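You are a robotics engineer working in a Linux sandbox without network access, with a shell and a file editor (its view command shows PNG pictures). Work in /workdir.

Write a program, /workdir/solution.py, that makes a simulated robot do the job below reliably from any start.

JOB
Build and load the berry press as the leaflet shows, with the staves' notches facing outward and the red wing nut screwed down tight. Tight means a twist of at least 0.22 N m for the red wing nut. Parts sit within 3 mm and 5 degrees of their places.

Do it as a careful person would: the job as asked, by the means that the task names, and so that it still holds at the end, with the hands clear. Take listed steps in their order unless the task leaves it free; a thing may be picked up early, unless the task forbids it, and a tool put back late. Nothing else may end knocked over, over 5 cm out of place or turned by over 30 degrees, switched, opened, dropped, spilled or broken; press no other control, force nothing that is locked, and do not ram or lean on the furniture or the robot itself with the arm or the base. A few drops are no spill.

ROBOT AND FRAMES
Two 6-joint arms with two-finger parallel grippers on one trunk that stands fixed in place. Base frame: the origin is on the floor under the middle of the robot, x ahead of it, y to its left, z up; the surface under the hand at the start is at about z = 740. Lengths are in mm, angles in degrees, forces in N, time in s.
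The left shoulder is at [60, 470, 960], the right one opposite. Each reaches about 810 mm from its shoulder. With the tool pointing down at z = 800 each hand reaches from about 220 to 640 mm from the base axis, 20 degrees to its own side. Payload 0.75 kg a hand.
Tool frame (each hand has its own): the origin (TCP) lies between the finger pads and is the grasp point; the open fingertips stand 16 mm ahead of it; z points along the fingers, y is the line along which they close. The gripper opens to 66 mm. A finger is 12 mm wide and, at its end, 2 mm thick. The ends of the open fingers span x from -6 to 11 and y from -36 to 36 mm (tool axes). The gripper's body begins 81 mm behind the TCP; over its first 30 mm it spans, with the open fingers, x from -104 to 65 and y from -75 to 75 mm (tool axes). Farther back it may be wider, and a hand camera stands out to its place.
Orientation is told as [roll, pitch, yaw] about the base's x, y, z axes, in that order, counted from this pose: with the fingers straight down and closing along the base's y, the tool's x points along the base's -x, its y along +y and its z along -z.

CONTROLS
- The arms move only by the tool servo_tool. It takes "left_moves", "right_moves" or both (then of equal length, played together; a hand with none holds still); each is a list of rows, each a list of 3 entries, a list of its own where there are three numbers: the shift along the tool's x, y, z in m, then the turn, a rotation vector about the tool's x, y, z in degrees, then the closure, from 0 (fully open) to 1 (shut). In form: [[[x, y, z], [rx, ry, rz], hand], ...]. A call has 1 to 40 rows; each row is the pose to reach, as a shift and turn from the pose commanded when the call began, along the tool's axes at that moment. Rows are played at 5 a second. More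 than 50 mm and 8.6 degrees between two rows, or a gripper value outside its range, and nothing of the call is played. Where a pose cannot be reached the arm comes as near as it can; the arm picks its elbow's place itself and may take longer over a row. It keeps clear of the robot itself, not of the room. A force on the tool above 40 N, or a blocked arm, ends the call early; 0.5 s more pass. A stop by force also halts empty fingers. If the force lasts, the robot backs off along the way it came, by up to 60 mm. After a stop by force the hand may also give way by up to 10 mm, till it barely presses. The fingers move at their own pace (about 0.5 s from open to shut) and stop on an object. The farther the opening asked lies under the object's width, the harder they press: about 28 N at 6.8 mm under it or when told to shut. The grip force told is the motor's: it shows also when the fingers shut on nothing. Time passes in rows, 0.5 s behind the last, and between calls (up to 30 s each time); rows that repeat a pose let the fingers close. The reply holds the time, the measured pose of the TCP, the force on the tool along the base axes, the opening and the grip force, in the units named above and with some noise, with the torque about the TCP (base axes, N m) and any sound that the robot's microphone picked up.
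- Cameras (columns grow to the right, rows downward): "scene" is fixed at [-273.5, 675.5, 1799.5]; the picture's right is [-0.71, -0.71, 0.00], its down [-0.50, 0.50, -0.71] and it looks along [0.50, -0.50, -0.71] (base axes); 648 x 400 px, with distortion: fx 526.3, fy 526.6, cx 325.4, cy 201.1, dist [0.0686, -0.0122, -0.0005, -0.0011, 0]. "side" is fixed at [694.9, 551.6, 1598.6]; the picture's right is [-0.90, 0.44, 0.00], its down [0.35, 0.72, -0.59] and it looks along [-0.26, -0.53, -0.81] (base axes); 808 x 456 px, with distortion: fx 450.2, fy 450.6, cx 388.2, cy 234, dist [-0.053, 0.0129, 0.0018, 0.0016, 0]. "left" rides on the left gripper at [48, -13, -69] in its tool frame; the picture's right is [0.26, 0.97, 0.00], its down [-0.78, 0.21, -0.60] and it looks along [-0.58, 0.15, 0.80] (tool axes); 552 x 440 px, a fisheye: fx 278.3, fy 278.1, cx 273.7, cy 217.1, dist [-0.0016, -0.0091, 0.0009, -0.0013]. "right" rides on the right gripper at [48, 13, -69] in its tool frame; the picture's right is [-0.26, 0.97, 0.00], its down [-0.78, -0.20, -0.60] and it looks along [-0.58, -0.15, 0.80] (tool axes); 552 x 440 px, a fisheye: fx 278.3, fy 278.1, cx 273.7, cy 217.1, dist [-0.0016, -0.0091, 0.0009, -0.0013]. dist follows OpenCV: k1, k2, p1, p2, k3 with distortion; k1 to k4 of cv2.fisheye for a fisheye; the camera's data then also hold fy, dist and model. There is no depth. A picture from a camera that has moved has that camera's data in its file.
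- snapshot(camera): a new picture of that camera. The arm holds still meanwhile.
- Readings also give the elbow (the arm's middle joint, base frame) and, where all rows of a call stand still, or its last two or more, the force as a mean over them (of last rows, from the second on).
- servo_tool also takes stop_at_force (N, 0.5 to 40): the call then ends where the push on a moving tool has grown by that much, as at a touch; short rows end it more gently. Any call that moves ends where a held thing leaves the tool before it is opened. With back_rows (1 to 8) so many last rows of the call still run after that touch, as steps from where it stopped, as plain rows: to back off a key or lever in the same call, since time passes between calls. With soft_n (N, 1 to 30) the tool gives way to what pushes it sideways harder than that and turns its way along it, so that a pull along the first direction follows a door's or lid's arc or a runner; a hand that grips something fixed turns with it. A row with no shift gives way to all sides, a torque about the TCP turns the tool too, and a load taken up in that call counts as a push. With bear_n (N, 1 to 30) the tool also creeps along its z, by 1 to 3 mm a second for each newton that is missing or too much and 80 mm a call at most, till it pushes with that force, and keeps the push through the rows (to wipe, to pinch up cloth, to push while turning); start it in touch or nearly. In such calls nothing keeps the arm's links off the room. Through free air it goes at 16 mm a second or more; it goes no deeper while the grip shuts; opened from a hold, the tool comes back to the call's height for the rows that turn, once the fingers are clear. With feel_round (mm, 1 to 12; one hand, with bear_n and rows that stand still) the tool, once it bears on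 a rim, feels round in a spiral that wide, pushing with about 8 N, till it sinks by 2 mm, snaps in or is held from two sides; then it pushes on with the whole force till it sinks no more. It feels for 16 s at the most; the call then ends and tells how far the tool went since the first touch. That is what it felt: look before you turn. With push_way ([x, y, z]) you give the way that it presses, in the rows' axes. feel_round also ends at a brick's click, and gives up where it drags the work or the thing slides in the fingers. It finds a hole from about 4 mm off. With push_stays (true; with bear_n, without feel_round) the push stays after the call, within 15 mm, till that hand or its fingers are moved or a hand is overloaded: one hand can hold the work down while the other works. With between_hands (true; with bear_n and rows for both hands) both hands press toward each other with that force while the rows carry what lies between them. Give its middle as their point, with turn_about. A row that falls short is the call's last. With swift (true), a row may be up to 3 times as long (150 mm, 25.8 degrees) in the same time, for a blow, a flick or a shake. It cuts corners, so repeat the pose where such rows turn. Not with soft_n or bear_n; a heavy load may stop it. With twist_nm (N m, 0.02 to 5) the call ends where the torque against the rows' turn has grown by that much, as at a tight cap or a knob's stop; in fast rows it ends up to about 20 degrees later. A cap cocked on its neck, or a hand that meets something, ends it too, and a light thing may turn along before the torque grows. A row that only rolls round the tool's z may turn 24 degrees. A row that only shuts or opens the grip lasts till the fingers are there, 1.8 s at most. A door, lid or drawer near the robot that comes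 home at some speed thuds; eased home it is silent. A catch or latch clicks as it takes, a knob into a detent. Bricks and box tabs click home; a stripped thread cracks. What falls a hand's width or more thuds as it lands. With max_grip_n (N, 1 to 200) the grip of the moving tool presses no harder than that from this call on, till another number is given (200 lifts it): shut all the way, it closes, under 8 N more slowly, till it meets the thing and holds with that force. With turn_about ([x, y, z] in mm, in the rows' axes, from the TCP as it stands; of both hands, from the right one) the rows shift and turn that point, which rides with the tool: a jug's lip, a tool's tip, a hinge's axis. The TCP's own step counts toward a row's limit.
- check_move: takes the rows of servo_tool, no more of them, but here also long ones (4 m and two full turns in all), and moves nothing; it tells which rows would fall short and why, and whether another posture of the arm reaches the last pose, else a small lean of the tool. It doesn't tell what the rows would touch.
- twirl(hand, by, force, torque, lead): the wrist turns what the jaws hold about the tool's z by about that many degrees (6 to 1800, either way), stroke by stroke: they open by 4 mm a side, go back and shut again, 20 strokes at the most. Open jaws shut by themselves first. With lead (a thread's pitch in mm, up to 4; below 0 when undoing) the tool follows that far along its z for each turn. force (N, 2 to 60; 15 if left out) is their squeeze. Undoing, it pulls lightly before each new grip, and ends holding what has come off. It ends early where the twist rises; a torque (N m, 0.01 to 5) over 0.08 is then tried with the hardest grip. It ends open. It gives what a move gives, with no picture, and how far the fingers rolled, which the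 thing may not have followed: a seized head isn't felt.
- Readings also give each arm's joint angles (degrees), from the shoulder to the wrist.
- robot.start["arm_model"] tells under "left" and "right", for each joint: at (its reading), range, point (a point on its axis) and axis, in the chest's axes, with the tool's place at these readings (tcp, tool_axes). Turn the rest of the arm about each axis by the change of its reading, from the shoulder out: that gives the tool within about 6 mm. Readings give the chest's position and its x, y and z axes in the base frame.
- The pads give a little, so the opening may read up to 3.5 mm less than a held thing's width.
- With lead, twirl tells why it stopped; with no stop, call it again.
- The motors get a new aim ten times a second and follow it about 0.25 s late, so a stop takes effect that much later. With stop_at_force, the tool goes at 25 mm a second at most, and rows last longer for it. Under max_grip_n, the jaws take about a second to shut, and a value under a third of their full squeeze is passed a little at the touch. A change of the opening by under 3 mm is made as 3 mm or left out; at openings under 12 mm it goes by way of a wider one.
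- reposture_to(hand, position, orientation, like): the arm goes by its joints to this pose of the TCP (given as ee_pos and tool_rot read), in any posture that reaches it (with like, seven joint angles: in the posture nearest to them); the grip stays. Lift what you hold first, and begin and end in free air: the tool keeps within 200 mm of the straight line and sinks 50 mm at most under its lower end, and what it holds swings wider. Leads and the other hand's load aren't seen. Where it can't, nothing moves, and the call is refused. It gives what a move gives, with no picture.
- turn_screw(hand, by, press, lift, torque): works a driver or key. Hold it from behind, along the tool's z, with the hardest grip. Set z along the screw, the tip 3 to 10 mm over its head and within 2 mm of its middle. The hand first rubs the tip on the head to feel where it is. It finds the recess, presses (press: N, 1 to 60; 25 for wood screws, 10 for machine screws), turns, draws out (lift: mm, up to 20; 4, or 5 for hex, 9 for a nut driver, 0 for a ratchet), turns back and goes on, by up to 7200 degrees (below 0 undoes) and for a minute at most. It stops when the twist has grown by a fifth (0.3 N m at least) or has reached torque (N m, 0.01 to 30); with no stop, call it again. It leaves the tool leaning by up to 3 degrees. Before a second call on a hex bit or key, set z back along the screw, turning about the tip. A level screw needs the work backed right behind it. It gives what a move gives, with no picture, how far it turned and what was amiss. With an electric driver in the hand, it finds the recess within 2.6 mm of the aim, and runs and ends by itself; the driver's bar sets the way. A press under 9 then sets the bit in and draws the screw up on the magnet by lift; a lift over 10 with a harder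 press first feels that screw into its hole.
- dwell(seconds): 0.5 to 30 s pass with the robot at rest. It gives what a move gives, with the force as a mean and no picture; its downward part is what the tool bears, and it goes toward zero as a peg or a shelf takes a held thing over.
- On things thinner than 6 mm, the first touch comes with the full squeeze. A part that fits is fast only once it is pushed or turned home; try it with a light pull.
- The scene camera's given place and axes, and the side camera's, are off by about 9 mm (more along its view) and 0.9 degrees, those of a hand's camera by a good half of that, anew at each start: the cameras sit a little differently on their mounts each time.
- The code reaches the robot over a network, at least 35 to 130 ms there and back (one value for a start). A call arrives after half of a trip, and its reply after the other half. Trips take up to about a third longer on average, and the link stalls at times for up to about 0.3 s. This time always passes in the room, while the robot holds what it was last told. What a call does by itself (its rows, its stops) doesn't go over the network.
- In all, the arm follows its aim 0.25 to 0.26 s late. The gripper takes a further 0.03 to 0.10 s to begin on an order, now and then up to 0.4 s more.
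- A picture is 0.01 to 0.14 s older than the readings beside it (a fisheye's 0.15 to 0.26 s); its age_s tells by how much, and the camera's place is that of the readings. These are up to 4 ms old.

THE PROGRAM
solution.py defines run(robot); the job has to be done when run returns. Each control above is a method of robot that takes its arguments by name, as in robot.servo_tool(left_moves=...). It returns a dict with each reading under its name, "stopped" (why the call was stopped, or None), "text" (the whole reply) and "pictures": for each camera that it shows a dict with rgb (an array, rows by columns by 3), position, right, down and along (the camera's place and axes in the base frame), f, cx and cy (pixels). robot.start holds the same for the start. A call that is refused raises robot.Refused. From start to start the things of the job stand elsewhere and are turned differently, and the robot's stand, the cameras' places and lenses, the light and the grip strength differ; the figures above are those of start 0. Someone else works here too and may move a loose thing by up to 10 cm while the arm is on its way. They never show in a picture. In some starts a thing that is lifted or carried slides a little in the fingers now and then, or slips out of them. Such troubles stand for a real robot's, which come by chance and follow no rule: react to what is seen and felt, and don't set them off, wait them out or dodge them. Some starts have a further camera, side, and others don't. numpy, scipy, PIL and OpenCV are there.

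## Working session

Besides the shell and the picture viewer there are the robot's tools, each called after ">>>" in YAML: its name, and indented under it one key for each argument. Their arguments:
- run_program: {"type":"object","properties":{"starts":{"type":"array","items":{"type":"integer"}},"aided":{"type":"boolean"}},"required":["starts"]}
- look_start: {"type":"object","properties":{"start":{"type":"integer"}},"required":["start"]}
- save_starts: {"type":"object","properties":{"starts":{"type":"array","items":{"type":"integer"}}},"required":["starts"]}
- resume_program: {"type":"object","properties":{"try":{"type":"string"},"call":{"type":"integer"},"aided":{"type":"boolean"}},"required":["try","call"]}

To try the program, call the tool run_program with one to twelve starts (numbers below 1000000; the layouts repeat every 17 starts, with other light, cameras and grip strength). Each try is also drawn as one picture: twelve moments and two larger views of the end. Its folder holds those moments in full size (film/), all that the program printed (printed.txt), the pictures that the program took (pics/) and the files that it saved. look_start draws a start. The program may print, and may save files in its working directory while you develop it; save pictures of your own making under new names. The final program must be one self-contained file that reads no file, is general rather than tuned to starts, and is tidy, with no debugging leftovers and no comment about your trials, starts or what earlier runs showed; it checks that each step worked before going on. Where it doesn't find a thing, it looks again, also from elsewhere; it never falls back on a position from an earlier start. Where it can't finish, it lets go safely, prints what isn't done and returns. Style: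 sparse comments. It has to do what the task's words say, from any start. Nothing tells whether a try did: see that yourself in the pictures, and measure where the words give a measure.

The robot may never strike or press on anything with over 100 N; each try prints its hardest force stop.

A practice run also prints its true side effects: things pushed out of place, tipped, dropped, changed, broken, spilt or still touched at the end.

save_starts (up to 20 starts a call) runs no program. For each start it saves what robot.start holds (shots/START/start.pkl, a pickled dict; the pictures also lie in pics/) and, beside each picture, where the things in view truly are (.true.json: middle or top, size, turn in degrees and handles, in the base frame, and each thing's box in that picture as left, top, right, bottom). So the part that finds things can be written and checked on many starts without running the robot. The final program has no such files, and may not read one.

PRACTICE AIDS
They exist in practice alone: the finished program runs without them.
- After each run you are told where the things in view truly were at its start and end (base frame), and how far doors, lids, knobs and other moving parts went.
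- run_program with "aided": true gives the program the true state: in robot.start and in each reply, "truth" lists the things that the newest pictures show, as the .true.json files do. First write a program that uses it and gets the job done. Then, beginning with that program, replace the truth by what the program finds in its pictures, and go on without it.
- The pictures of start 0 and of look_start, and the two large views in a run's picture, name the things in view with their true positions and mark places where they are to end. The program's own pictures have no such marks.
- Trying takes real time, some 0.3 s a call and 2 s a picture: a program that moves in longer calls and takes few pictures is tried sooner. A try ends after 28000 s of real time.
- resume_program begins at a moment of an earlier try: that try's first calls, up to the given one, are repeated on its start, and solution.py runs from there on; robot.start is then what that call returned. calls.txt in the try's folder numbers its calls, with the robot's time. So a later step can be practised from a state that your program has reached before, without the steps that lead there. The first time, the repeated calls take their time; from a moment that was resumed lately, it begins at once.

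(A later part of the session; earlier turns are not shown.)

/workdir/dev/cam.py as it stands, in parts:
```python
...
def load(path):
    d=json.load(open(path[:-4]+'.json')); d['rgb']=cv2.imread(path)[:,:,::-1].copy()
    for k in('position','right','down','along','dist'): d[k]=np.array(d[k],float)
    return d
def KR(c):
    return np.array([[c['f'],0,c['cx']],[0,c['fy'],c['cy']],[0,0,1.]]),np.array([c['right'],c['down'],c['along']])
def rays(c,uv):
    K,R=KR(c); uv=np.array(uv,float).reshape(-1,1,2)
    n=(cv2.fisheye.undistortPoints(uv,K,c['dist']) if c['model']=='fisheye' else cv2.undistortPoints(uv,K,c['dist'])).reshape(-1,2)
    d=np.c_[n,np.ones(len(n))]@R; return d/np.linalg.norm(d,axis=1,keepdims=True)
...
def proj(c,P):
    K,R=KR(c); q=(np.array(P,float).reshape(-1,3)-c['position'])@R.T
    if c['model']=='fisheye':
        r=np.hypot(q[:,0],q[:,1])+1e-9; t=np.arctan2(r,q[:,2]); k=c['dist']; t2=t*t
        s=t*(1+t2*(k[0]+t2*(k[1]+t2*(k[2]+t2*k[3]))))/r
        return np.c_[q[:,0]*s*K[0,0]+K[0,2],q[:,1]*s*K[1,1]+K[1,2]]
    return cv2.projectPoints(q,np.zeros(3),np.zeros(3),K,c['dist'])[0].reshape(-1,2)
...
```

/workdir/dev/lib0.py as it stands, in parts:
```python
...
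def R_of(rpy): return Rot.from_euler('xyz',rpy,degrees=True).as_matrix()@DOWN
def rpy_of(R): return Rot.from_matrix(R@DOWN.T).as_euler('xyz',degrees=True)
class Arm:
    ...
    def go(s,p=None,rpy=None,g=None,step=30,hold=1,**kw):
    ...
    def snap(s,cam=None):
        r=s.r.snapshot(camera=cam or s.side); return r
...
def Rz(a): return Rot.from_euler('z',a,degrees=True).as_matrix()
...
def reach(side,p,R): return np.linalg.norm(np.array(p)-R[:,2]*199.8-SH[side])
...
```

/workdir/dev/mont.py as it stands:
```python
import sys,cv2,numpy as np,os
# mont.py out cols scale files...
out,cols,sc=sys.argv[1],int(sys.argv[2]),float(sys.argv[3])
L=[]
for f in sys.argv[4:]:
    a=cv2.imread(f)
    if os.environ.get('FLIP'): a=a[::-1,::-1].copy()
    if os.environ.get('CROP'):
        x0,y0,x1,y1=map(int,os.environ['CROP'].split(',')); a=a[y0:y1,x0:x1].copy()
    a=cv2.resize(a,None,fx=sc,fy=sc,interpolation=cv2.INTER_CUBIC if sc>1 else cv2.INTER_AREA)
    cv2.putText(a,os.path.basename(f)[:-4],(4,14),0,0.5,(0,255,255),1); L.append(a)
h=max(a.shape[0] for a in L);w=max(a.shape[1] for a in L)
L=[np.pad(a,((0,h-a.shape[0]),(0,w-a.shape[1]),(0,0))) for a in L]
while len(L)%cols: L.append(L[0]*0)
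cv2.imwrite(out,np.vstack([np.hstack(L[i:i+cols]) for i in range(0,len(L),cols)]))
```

View /workdir/tmp/a.png

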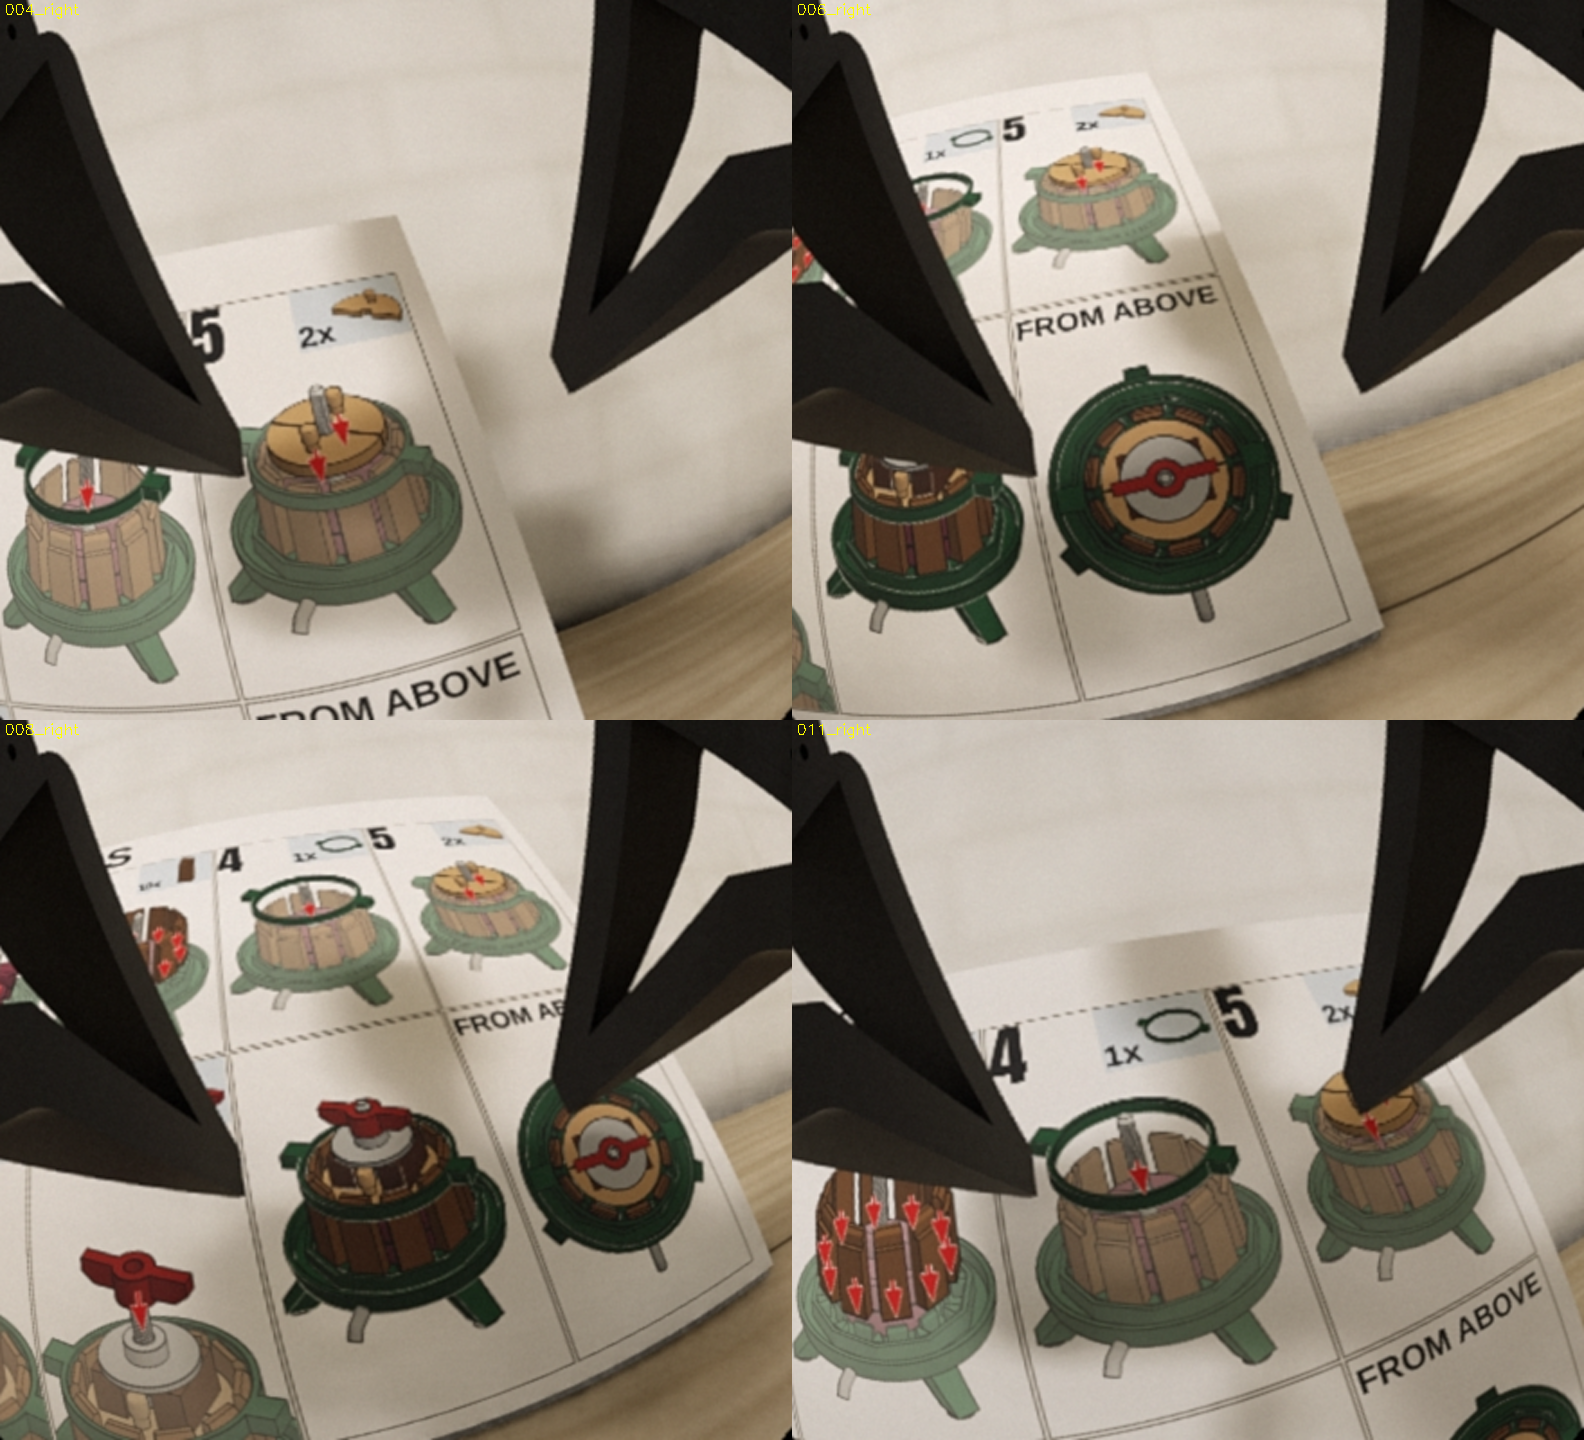

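View /workdir/tmp/b.png

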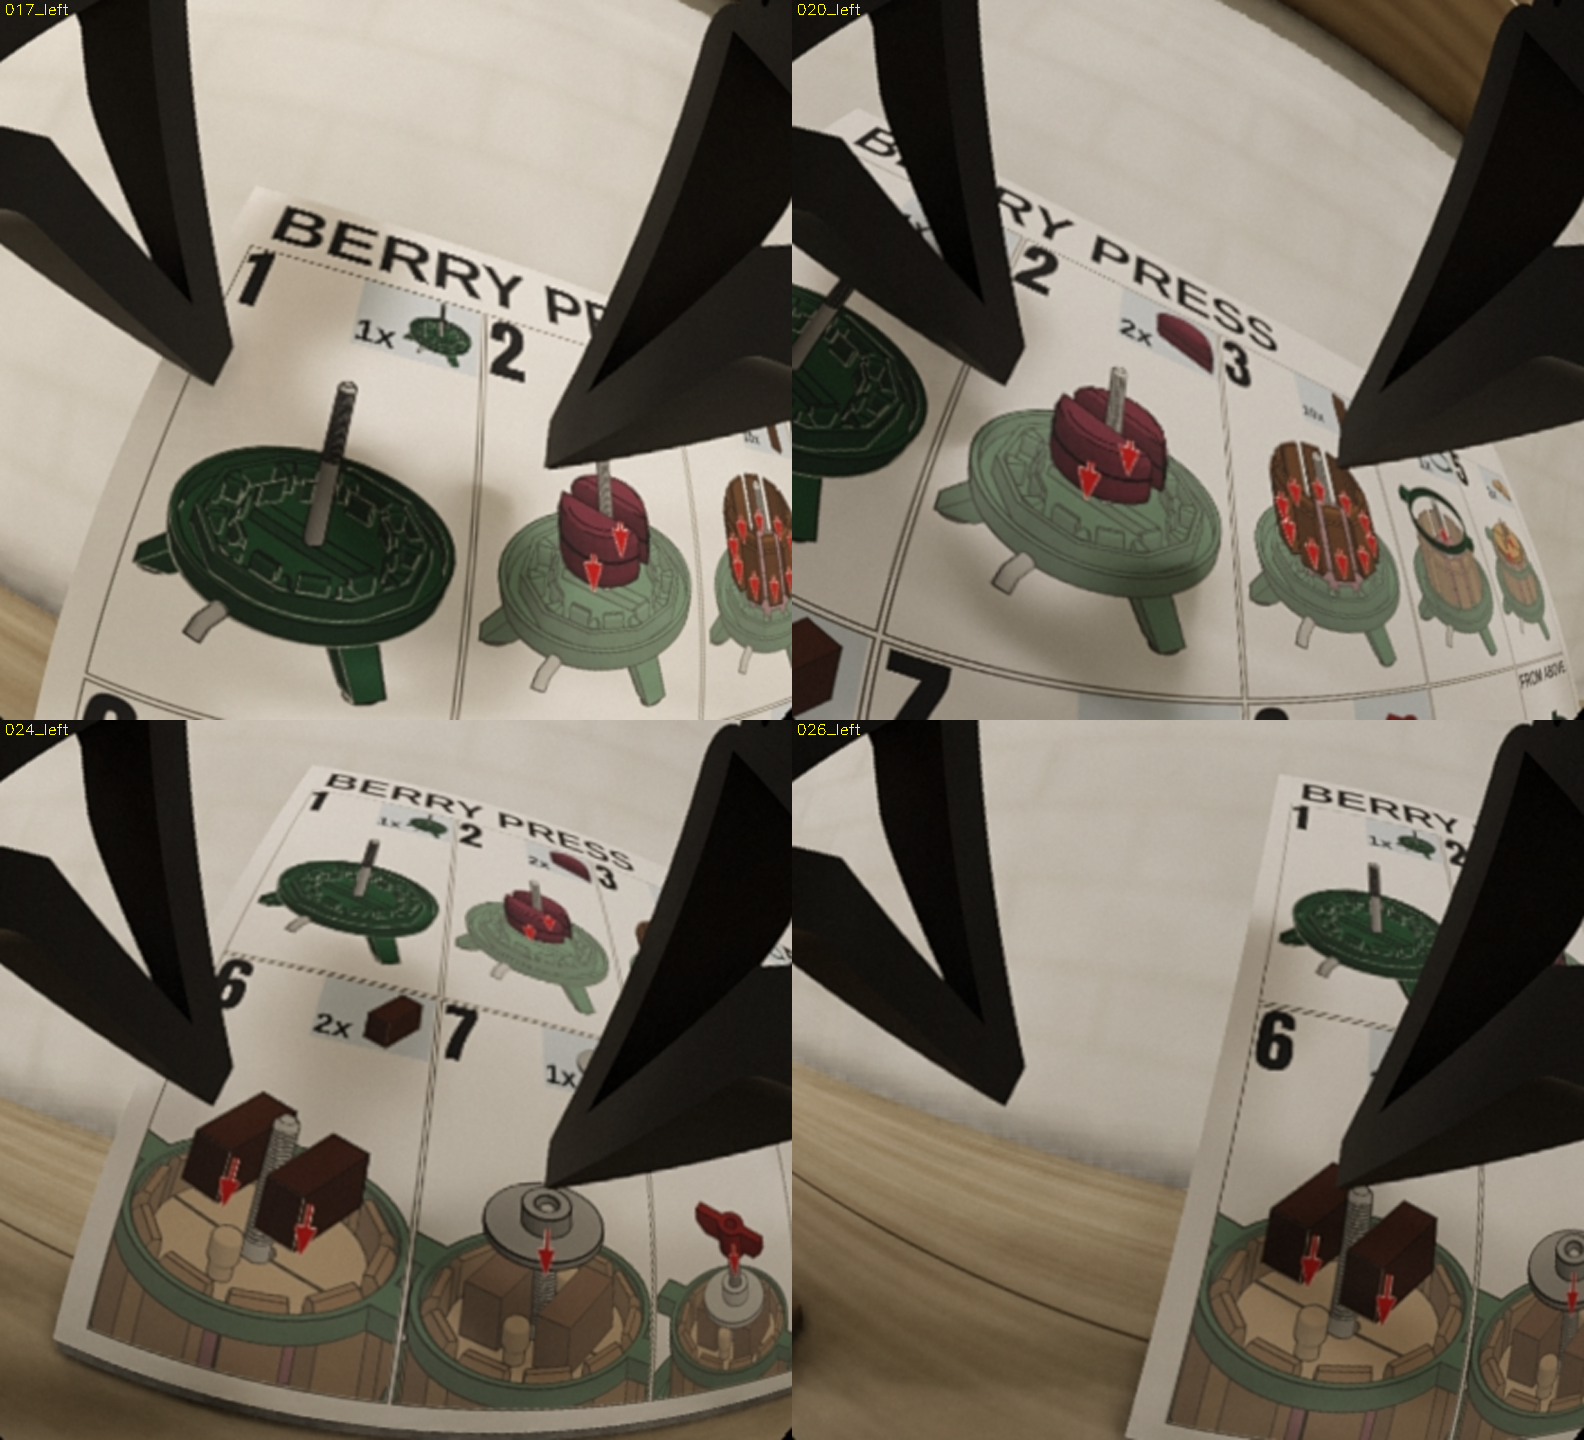

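```bash
cd /workdir; cat dev/lib0.py > solution.py; cat >> solution.py <<'E'
def run(robot):
    A={'left':Arm(robot,'left'),'right':Arm(robot,'right')}
    def view(a,C,d,yaw,pitch,off=-25):
        R=Rz(yaw)@R_of([0,pitch,0]); cy=-13 if a.side=='left' else 13
        p=np.array(C)-R@[48+off,cy,-69+d]
        if reach(a.side,p,R)>596: print('unreach',C,yaw,pitch,reach(a.side,p,R)); return
        a.go(p,rpy_of(R)); a.snap()
    a=A['right']; a.go([380,-330,1030],[0,0,0])
    a=A['left']; B=[363,17,785]
    view(a,B,330,0,0);view(a,B,270,-45,0);
    view(a,B,260,-50,-30,-60); view(a,B,200,-50,-55,-70); view(a,[363,17,790],220,-50,-75,-70)
    a.go([330,250,980],[0,0,0])
    view(a,[363,80,785],170,0,0,0)
    view(a,[363,80,785],165,-84,0,-30)
    a.go([330,250,980],[0,0,0])
    H=[291,272,748]
    view(a,H,200,0,0);view(a,H,160,-60,-10,-50);view(a,[303,190,748],130,-60,-20,-50)
    S=[499,295,800]
    a.go([330,300,950],[0,0,0])
    view(a,S,200,27,0,-30);view(a,S,160,27,-30,-50);view(a,S,170,27,-50,-70)
    a.go([400,400,950],[0,0,0])
    view(a,[458,373,800],170,-63,-10,-40);view(a,[458,373,800],150,-63,-40,-60); view(a,[458,373,830],110,-63,-50,-40)
    a.go([400,400,1000],[0,0,0])
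    a=A['right']
    for C in ([301,-188,770],[301,-461,750],[383,-319,760],[490,-345,755],[480,-165,750]):
        a.go([C[0]-30,C[1]-30,920],[0,0,0])
        view(a,C,170,0,0); view(a,C,150,30,-30,-50); view(a,C,150,80,-25,-50)
    a.go([380,-330,1030],[0,0,0])
E
cd dev; cat > rect.py <<'E'
from cam import *
c=load('../runs/005_start0/pics/006_right.png')
def un(x,y): return [551-(60+(x-792)/1.8),439-(40+y/1.8)]
P=[un(1008,318),un(1220,276),un(1349,620),un(1083,700)]
d=rays(c,P); K,R=KR(c); n=d@R.T; n=n[:,:2]/n[:,2:]
# aspect from orthogonality: scan
H=cv2.getPerspectiveTransform(np.float32([[0,0],[1,0],[1,1],[0,1]]),np.float32(n))
asp=np.linalg.norm(H[:,1])/np.linalg.norm(H[:,0]); print(asp,H[:,0]@H[:,1])
W=900;u,v=np.meshgrid(np.arange(W)/W,np.arange(int(W*asp))/W/asp)
q=np.stack([u,v,u*0+1],-1).reshape(-1,3)@H.T
uv=proj(c,q@R+c['position']).reshape(*u.shape,2).astype(np.float32)
im=cv2.remap(c['rgb'][:,:,::-1],uv[...,0],uv[...,1],cv2.INTER_CUBIC)
cv2.imwrite('../tmp/a.png',(255*(im[200:1200]/255.)**.6).astype(np.uint8))
E
python3 rect.py
```

```text
1.6060203993641726 -0.0005337637426341322
```

View /workdir/tmp/a.png

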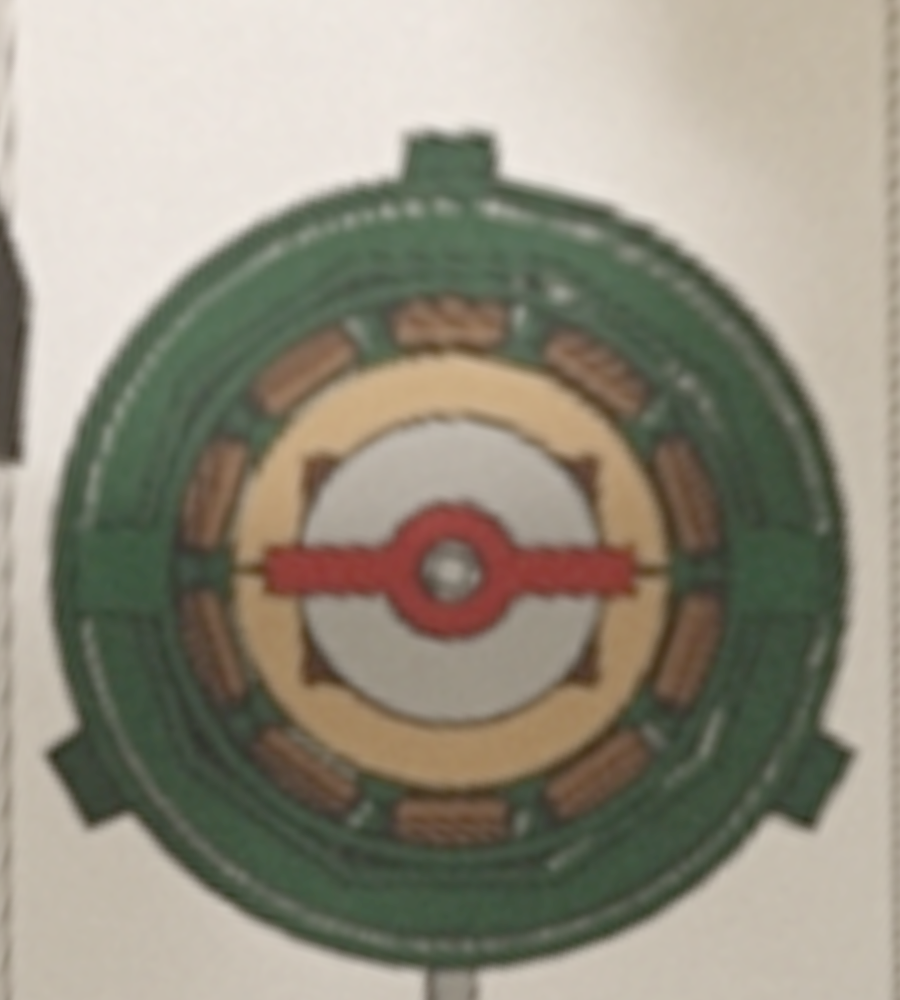

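>>> run_program:
  starts: [0]

```text
start 0: the program ran to its end; ended at 84 s after 70 calls; force stops 4, the hardest at 58 N; side effects: none; picture: runs/006_start0/film.png
truly, at the start (base frame, mm): press base middle [372.0, 18.0, 848.0], turned -84.0 degrees; oak stave middle [458.0, 373.0, 795.0], turned -63.0 degrees; oak stave middle [479.0, 334.0, 795.0], turned -63.0 degrees; oak stave middle [499.0, 295.0, 795.0], turned -63.0 degrees; oak stave middle [519.0, 255.0, 795.0], turned -63.0 degrees; oak stave middle [539.0, 216.0, 795.0], turned -63.0 degrees; oak stave middle [512.0, 400.0, 795.0], turned -63.0 degrees; oak stave middle [532.0, 361.0, 795.0], turned -63.0 degrees; oak stave middle [552.0, 322.0, 795.0], turned -63.0 degrees; oak stave middle [572.0, 283.0, 795.0], turned -63.0 degrees; oak stave middle [592.0, 244.0, 795.0], turned -63.0 degrees; green hoop middle [291.0, 272.0, 748.0], turned -82.0 degrees; pulp bag middle [336.0, -188.0, 775.0], turned -89.0 degrees; half board middle [301.0, -461.0, 760.0], turned -73.0 degrees; press block middle [383.0, -319.0, 758.0], turned 79.0 degrees; pulp bag middle [266.0, -189.0, 775.0], turned 91.0 degrees
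truly, at the end (base frame, mm): press base middle [373.0, 18.0, 848.0], turned -84.0 degrees; oak stave middle [458.0, 373.0, 795.0], turned -63.0 degrees; oak stave middle [479.0, 334.0, 795.0], turned -63.0 degrees; oak stave middle [499.0, 295.0, 795.0], turned -63.0 degrees; oak stave middle [519.0, 255.0, 795.0], turned -63.0 degrees; oak stave middle [539.0, 216.0, 795.0], turned -63.0 degrees; oak stave middle [512.0, 400.0, 795.0], turned -63.0 degrees; oak stave middle [532.0, 361.0, 795.0], turned -63.0 degrees; oak stave middle [552.0, 322.0, 795.0], turned -63.0 degrees; oak stave middle [572.0, 283.0, 795.0], turned -63.0 degrees; oak stave middle [592.0, 244.0, 795.0], turned -63.0 degrees; green hoop middle [291.0, 272.0, 748.0], turned -82.0 degrees; pulp bag middle [336.0, -188.0, 775.0], turned -89.0 degrees; half board middle [301.0, -461.0, 760.0], turned -73.0 degrees; press block middle [383.0, -319.0, 758.0], turned 79.0 degrees; pulp bag middle [266.0, -189.0, 775.0], turned 91.0 degrees
6.1, 0.8] None [] clock 40.0 rt 1.1
right cmd [ 270.9 -220.4  839.1] [  0. -30.  30.] err [ 3.5 -1.6 -4.3] [-0.9 -0.2 -0.4] F [4.7, 8.3, -3.7] None [] clock 42.2 rt 1.2
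right cmd [ 307.5 -225.8  842.6] [  0. -25.  80.] err [-1.1 -2.  -2.2] [-0.3  0.1 -0.3] F [-6.3, -3.3, 1.0] None [] clock 44.6 rt 1.5
right cmd [ 271. -491.  920.] [0. 0. 0.] err [-2.9  2.1 -4.6] [ 0.6  0.7 -0.1] F [1.0, 0.2, -7.0] None [] clock 47.7 rt 1.9
right cmd [ 324. -474.  851.] [0. 0. 0.] err [-4.1  0.  -1.3] [ 0.4  0.5 -0.2] F [-6.9, -1.1, 2.4] None [] clock 49.1 rt 0.9
right cmd [ 270.9 -493.4  819.1] [  0. -30.  30.] err [3.7 1.3 0.9] [ 0.1 -0.5 -0.3] F [2.0, 1.3, 2.1] None [] clock 51.4 rt 1.3
right cmd [ 307.5 -498.8  822.6] [  0. -25.  80.] err [-1.4  3.  -1.9] [ 0.4  0.2 -0.6] F [-6.9, 2.9, 1.1] None [] clock 53.7 rt 1.4
right cmd [ 353. -349.  920.] [0. 0. 0.] err [-1.5  0.4 -2.8] [-0.1  0.2 -0.3] F [-8.4, -2.7, -1.4] None [] clock 56.8 rt 1.9
right cmd [ 406. -332.  861.] [0. 0. 0.] err [-3.7  0.   0.4] [-0.3  0.6 -0.3] F [-8.5, -2.0, 2.0] None [] clock 58.2 rt 1.2
right cmd [ 352.9 -351.4  829.1] [  0. -30.  30.] err [ 2.1  3.7 -3. ] [-0.9  2.  -0.9] F [7.6, 4.1, -3.4] None [] clock 60.2 rt 1.2
right cmd [ 389.5 -356.8  832.6] [  0. -25.  80.] err [ 0.1  0.8 -1.4] [-0.2  1.9 -1.9] F [-8.5, -1.0, 0.1] None [] clock 62.6 rt 1.3
right cmd [ 460. -375.  920.] [0. 0. 0.] err [ 1.5 -2.1 -4.4] [-0.4  1.8 -1.7] F [-9.5, -2.7, -2.4] None [] clock 65.7 rt 1.9
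right cmd [ 513. -358.  856.] [0. 0. 0.] err [-0.5 -5.9 -4.6] [-0.6  2.2 -1.8] F [-10.6, -1.7, 2.0] None [] clock 67.1 rt 0.9
right cmd [ 459.9 -377.4  824.1] [  0. -30.  30.] err [ 1.6 -0.9 -9.2] [-0.2  2.5 -1.7] F [10.1, 1.6, -5.5] None [] clock 69.2 rt 1.3
right cmd [ 496.5 -382.8  827.6] [  0. -25.  80.] err [-1.7 -0.6 -6.1] [-0.3  1.6 -2. ] F [-10.0, 0.5, 2.2] None [] clock 71.6 rt 1.4
right cmd [ 450. -195.  920.] [0. 0. 0.] err [ 9.7 -1.1 -6.6] [-0.4  1.7 -1.5] F [-11.5, -8.3, -1.4] None [] clock 74.7 rt 1.7
right cmd [ 503. -178.  851.] [0. 0. 0.] err [ 5.8 -3.8 -9.2] [-0.7  2.1 -1.8] F [-12.4, -8.3, 2.5] None [] clock 76.1 rt 1.1
right cmd [ 449.9 -197.4  819.1] [  0. -30.  30.] err [  6.5  -3.5 -13.5] [-1.2  2.8 -1.9] F [9.7, 5.9, -6.0] None [] clock 78.2 rt 1.2
right cmd [ 486.5 -202.8  822.6] [  0. -25.  80.] err [ 5.5 -4.1 -6.9] [-0.6  1.6 -1.8] F [-10.2, -4.2, 1.6] None [] clock 80.5 rt 1.4
right cmd [ 380. -330. 1030.] [0. 0. 0.] err [ 8.1  0.4 -9.8] [-0.9  2.8 -1.3] F [0.3, 0.2, -5.3] None [] clock 83.6 rt 1.8
```

```bash
cd /workdir; cut -c1-260 runs/006_start0/printed.txt | head -26; FLIP=1 python3 dev/mont.py tmp/a.png 3 1.1 $(ls runs/006_start0/pics/*_left.png | sed -n 2,10p);  FLIP=1 python3 dev/mont.py tmp/b.png 3 1.1 $(ls runs/006_start0/pics/*_left.png | sed -n 11,19p)
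```

```text
right cmd [ 380. -330. 1030.] [0. 0. 0.] err [ 0.3  0.3 -3.1] [-0.2  0.5 -0.2] F [8.6, 3.9, 2.9] None [] clock 1.6 rt 0.9
unreach [363, 17, 785] 0 0 617.7035211167247
unreach [363, 17, 785] -45 0 608.7152610013287
left cmd [304.9 106.5 944.4] [ -0. -30. -50.] err [ 1.7  0.  -3.1] [0.6 0.4 0.4] F [5.8, -8.6, -0.5] None [] clock 4.0 rt 1.4
left cmd [295.9 117.2 842.1] [  0. -55. -50.] err [ 9.3 -6.6 56.1] [8.3 7.1 0.3] F [1.0, -0.6, 1.7] None [] clock 5.9 rt 1.1
left cmd [275.5 141.4 807.8] [  0. -75. -50.] err [ 27.5 -30.9  89.2] [22.8 19.6  0.2] F [-0.4, -0.1, 0.7] None [] clock 6.8 rt 0.5
left cmd [330. 250. 980.] [0. 0. 0.] err [ -28.4 -136.1  -86.6] [-18.6 -40.9 -47.5] F [-0.2, 2.6, 0.6] None [] clock 8.1 rt 0.7
left cmd [411.  93. 886.] [0. 0. 0.] err [-149.7 -173.5   -3.9] [-18.4 -40.8 -47. ] F [-1.7, 10.8, 2.8] None [] clock 10.3 rt 1.4
left cmd [377.8  63.5 881. ] [  0.   0. -84.] err [-149.7 -152.1  -21.9] [-19.  -41.3 -46.3] F [0.1, -0.5, 3.3] None [] clock 13.4 rt 1.8
left cmd [330. 250. 980.] [0. 0. 0.] err [ -29.5 -136.3  -89.4] [-18.4 -40.6 -47.1] F [4.1, -8.8, -4.5] None [] clock 16.5 rt 1.8
left cmd [314. 285. 879.] [0. 0. 0.] err [  37.3 -188.7  -53.5] [-19.5 -40.1 -45.8] F [-5.8, 6.3, 9.5] stopped in row 5 (left hand): the force on the tool passed its limit at 58 N (the readings are from after the stop); the commanded pose is now the measured o
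left cmd [293.4 293.9 837.3] [  0. -10. -60.] err [  57.6 -198.3  -12. ] [-27.2 -22.5   2.6] F [-4.7, 8.1, 9.0] stopped in row 3 (left hand): the force on the tool passed its limit at 46 N (the readings are from after the stop); the commanded pose is now the m
left cmd [302.9 216.2 804.6] [  0. -20. -60.] err [  47.7 -120.2   20.2] [-18.5 -16.4   4.7] F [-2.6, 5.4, 4.8] stopped in row 3 (left hand): the force on the tool passed its limit at 52 N (the readings are from after the stop); the commanded pose is now the m
left cmd [330. 300. 950.] [0. 0. 0.] err [  17.  -178.7 -104.5] [-18.5 -37.6 -40.5] F [5.2, -7.7, -6.0] None [] clock 21.9 rt 0.9
left cmd [509.1 314.8 931. ] [ 0.  0. 27.] err [ -42.4 -276.4   16.6] [-18.5 -37.  -40.2] F [-8.3, 8.1, -1.7] None [] clock 24.7 rt 1.9
left cmd [451.  285.1 877.8] [ -0. -30.  27.] err [   9.5 -256.    45.2] [-21.2 -20.4 -42.5] F [0.4, -1.8, 4.1] None [] clock 26.0 rt 0.8
left cmd [411.6 265.  848.1] [  0. -50.  27.] err [  53.4 -226.9   97.1] [-29.2 -27.4 -36.3] F [0.8, -2.3, -0.1] stopped in row 4 (left hand): the force on the tool passed its limit at 40 N (the readings are from after the stop); the commanded pose is now the 
left cmd [400. 400. 950.] [0. 0. 0.] err [  74.5 -335.7   -4. ] [-35.  -59.6  -2.8] F [7.0, -8.7, -5.4] None [] clock 29.2 rt 1.1
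left cmd [465.2 387.5 900.9] [ -0. -10. -63.] err [  74.3 -339.4   97.2] [-35.7 -60.1  -3.1] F [-6.9, 5.0, 1.9] None [] clock 31.6 rt 1.5
left cmd [441.8 433.5 854.3] [  0. -40. -63.] err [ 104.  -385.4  139.6] [-13.4 -47.6   6.2] F [-2.8, 2.3, 3.5] None [] clock 32.6 rt 0.6
left cmd [457.7 402.3 862.5] [ -0. -50. -63.] err [  88.7 -359.6  133.9] [ -6.3 -43.4   9.2] F [-6.9, 7.3, 2.3] None [] clock 33.5 rt 0.5
left cmd [ 400.  400. 1000.] [0. 0. 0.] err [   8.4 -364.4   57.3] [ -6.5 -44.1   8.9] F [-5.4, 12.1, -3.6] None [] clock 36.4 rt 1.6
right cmd [ 271. -218.  920.] [0. 0. 0.] err [ 3.5 -0.2  2.7] [ 0.1 -0.4 -0.2] F [1.3, 1.7, 4.5] None [] clock 38.6 rt 1.3
right cmd [ 324. -201.  871.] [0. 0. 0.] err [-0.7 -3.6 -1.5] [-0.5  0.2 -0.4] F [-5.9, -6.1, 0.8] None [] clock 40.0 rt 1.1
right cmd [ 270.9 -220.4  839.1] [  0. -30.  30.] err [ 3.5 -1.6 -4.3] [-0.9 -0.2 -0.4] F [4.7, 8.3, -3.7] None [] clock 42.2 rt 1.2
right cmd [ 307.5 -225.8  842.6] [  0. -25.  80.] err [-1.1 -2.  -2.2] [-0.3  0.1 -0.3] F [-6.3, -3.3, 1.0] None [] clock 44.6 rt 1.5
```

View /workdir/tmp/a.png

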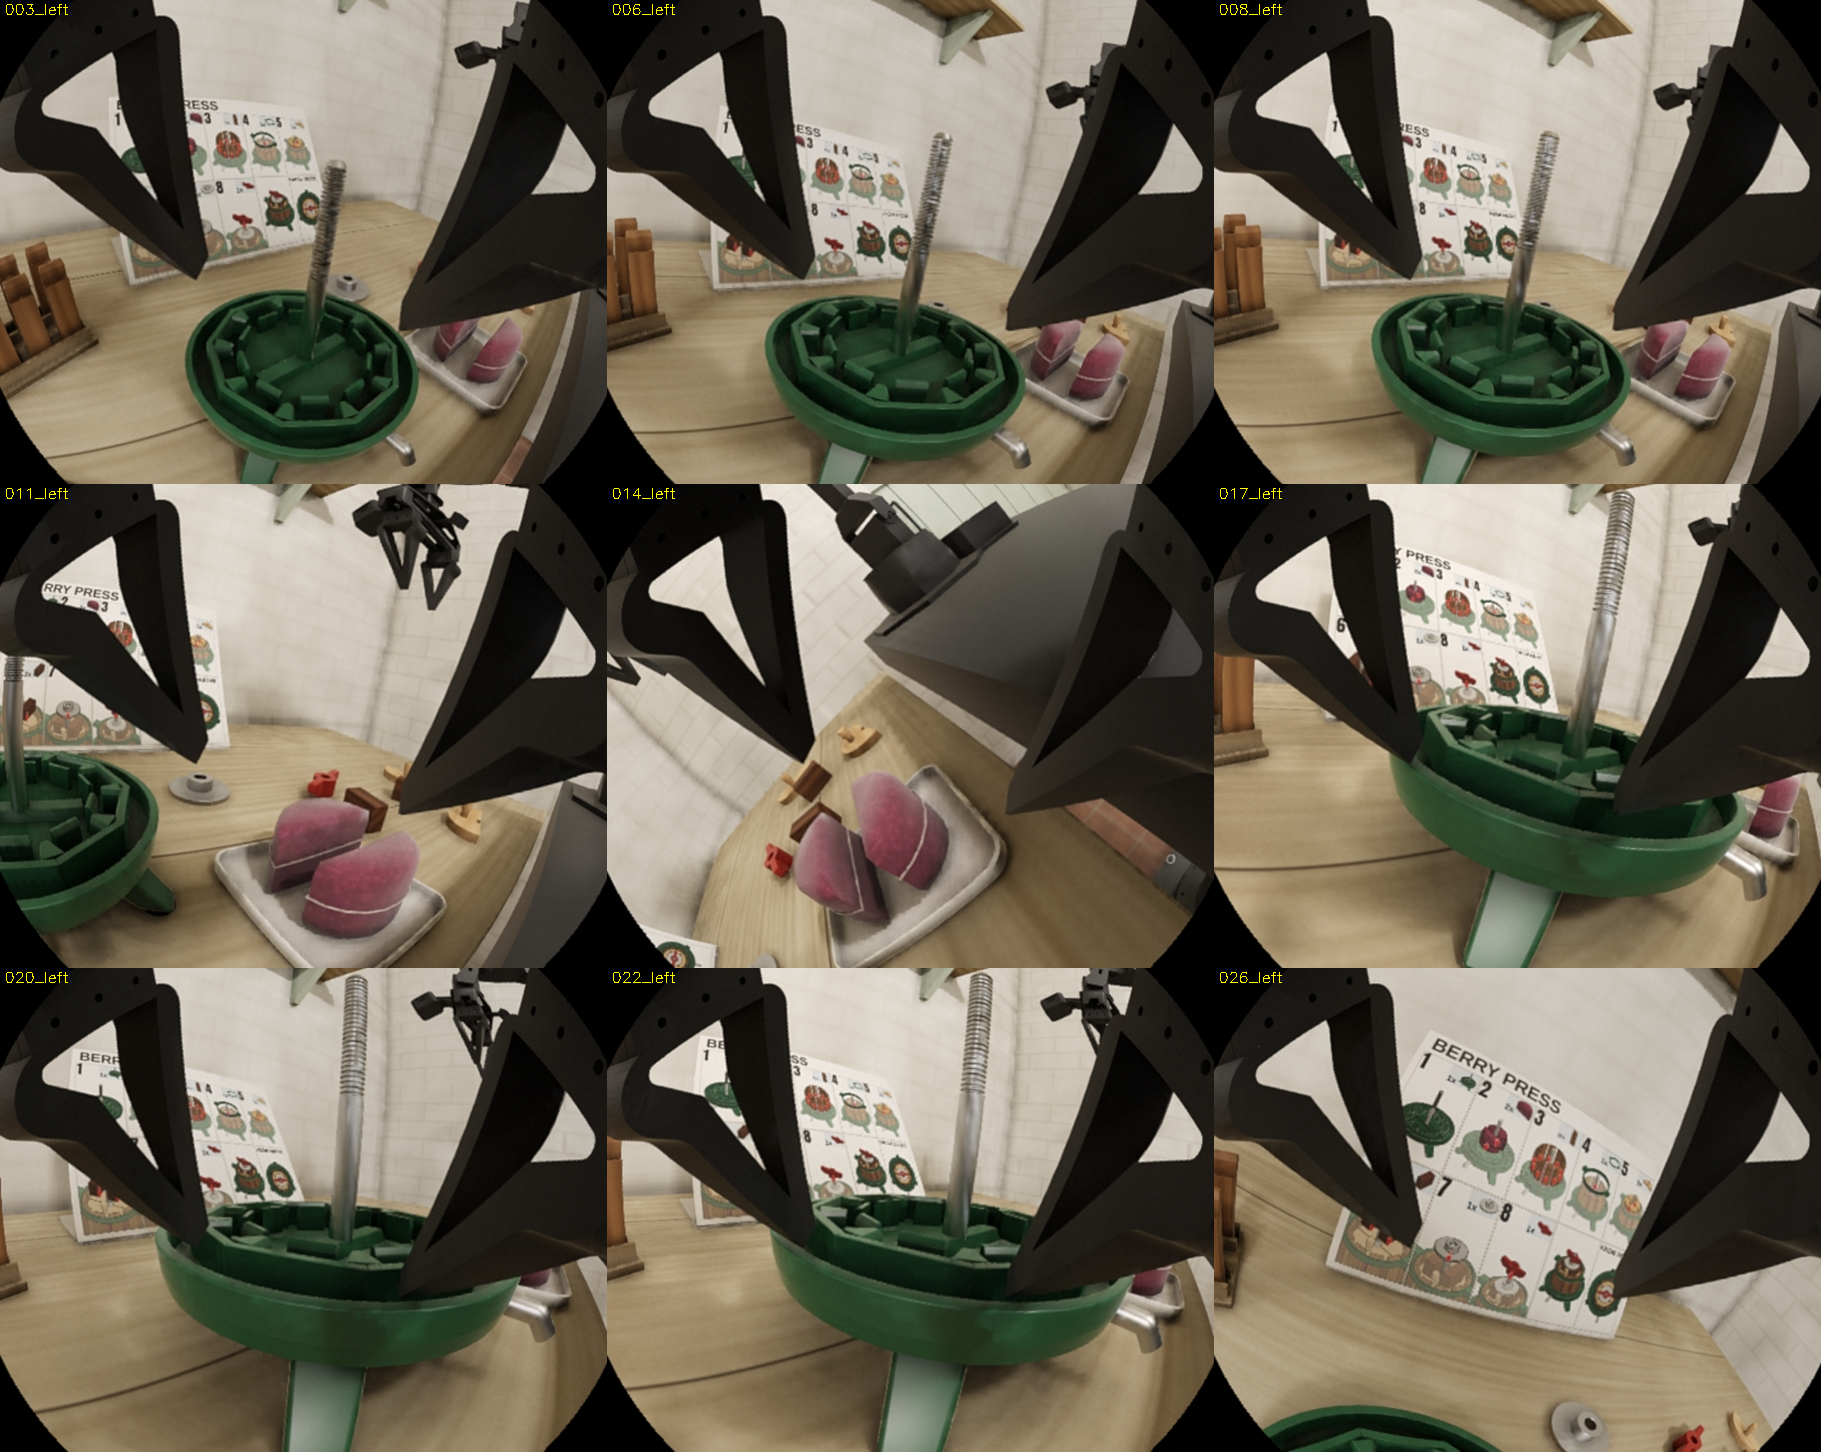

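View /workdir/runs/006_start0/film.png

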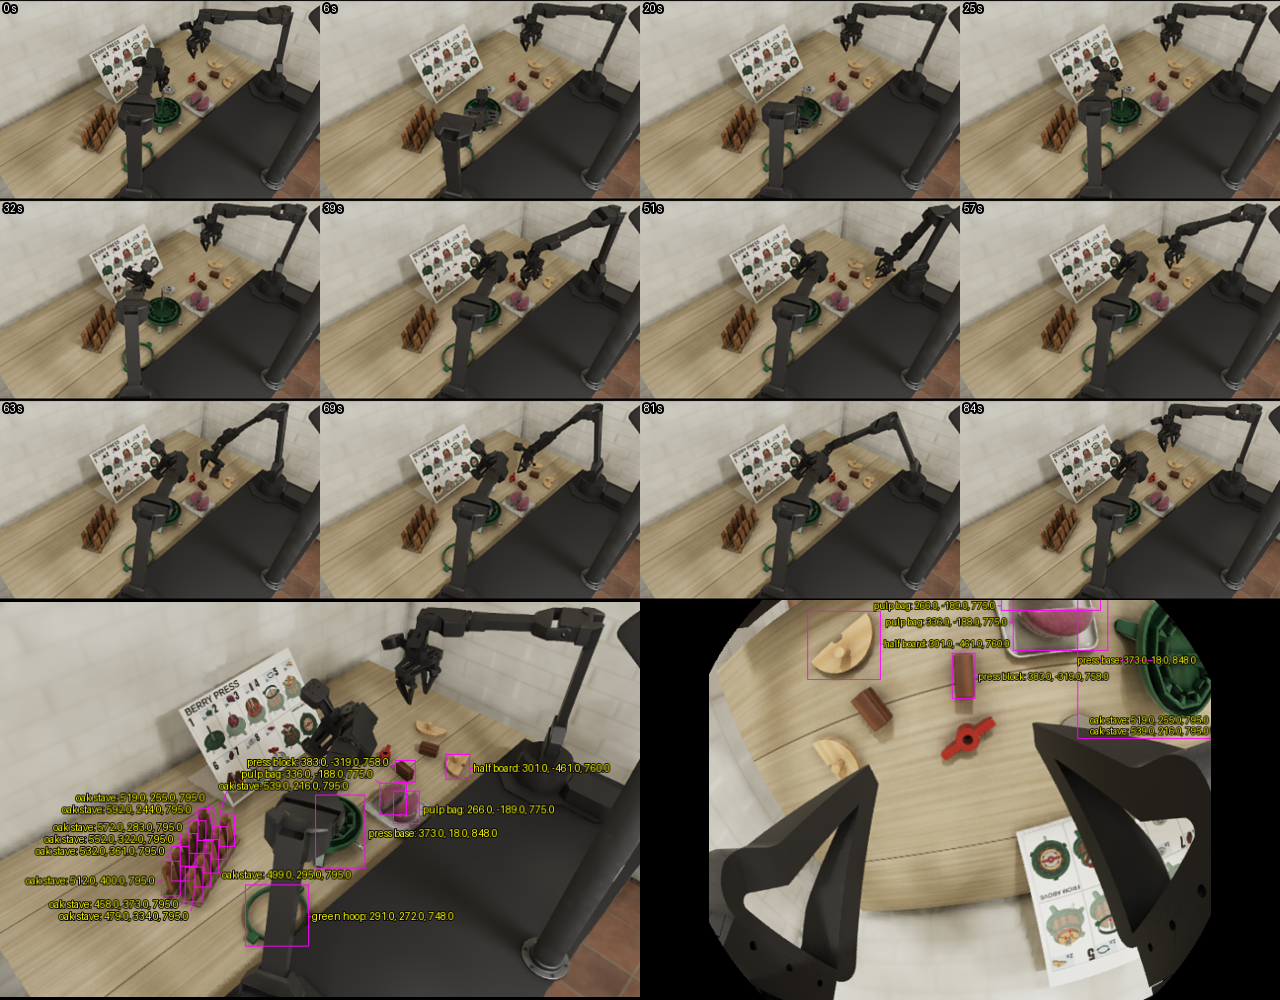

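```bash
cd /workdir; FLIP=1 python3 dev/mont.py tmp/a.png 3 1 $(ls runs/006_start0/pics/*_right.png | sed -n 2,10p);  FLIP=1 python3 dev/mont.py tmp/b.png 3 1 $(ls runs/006_start0/pics/*_right.png | sed -n 11,16p)
```

```text
(no output)
```

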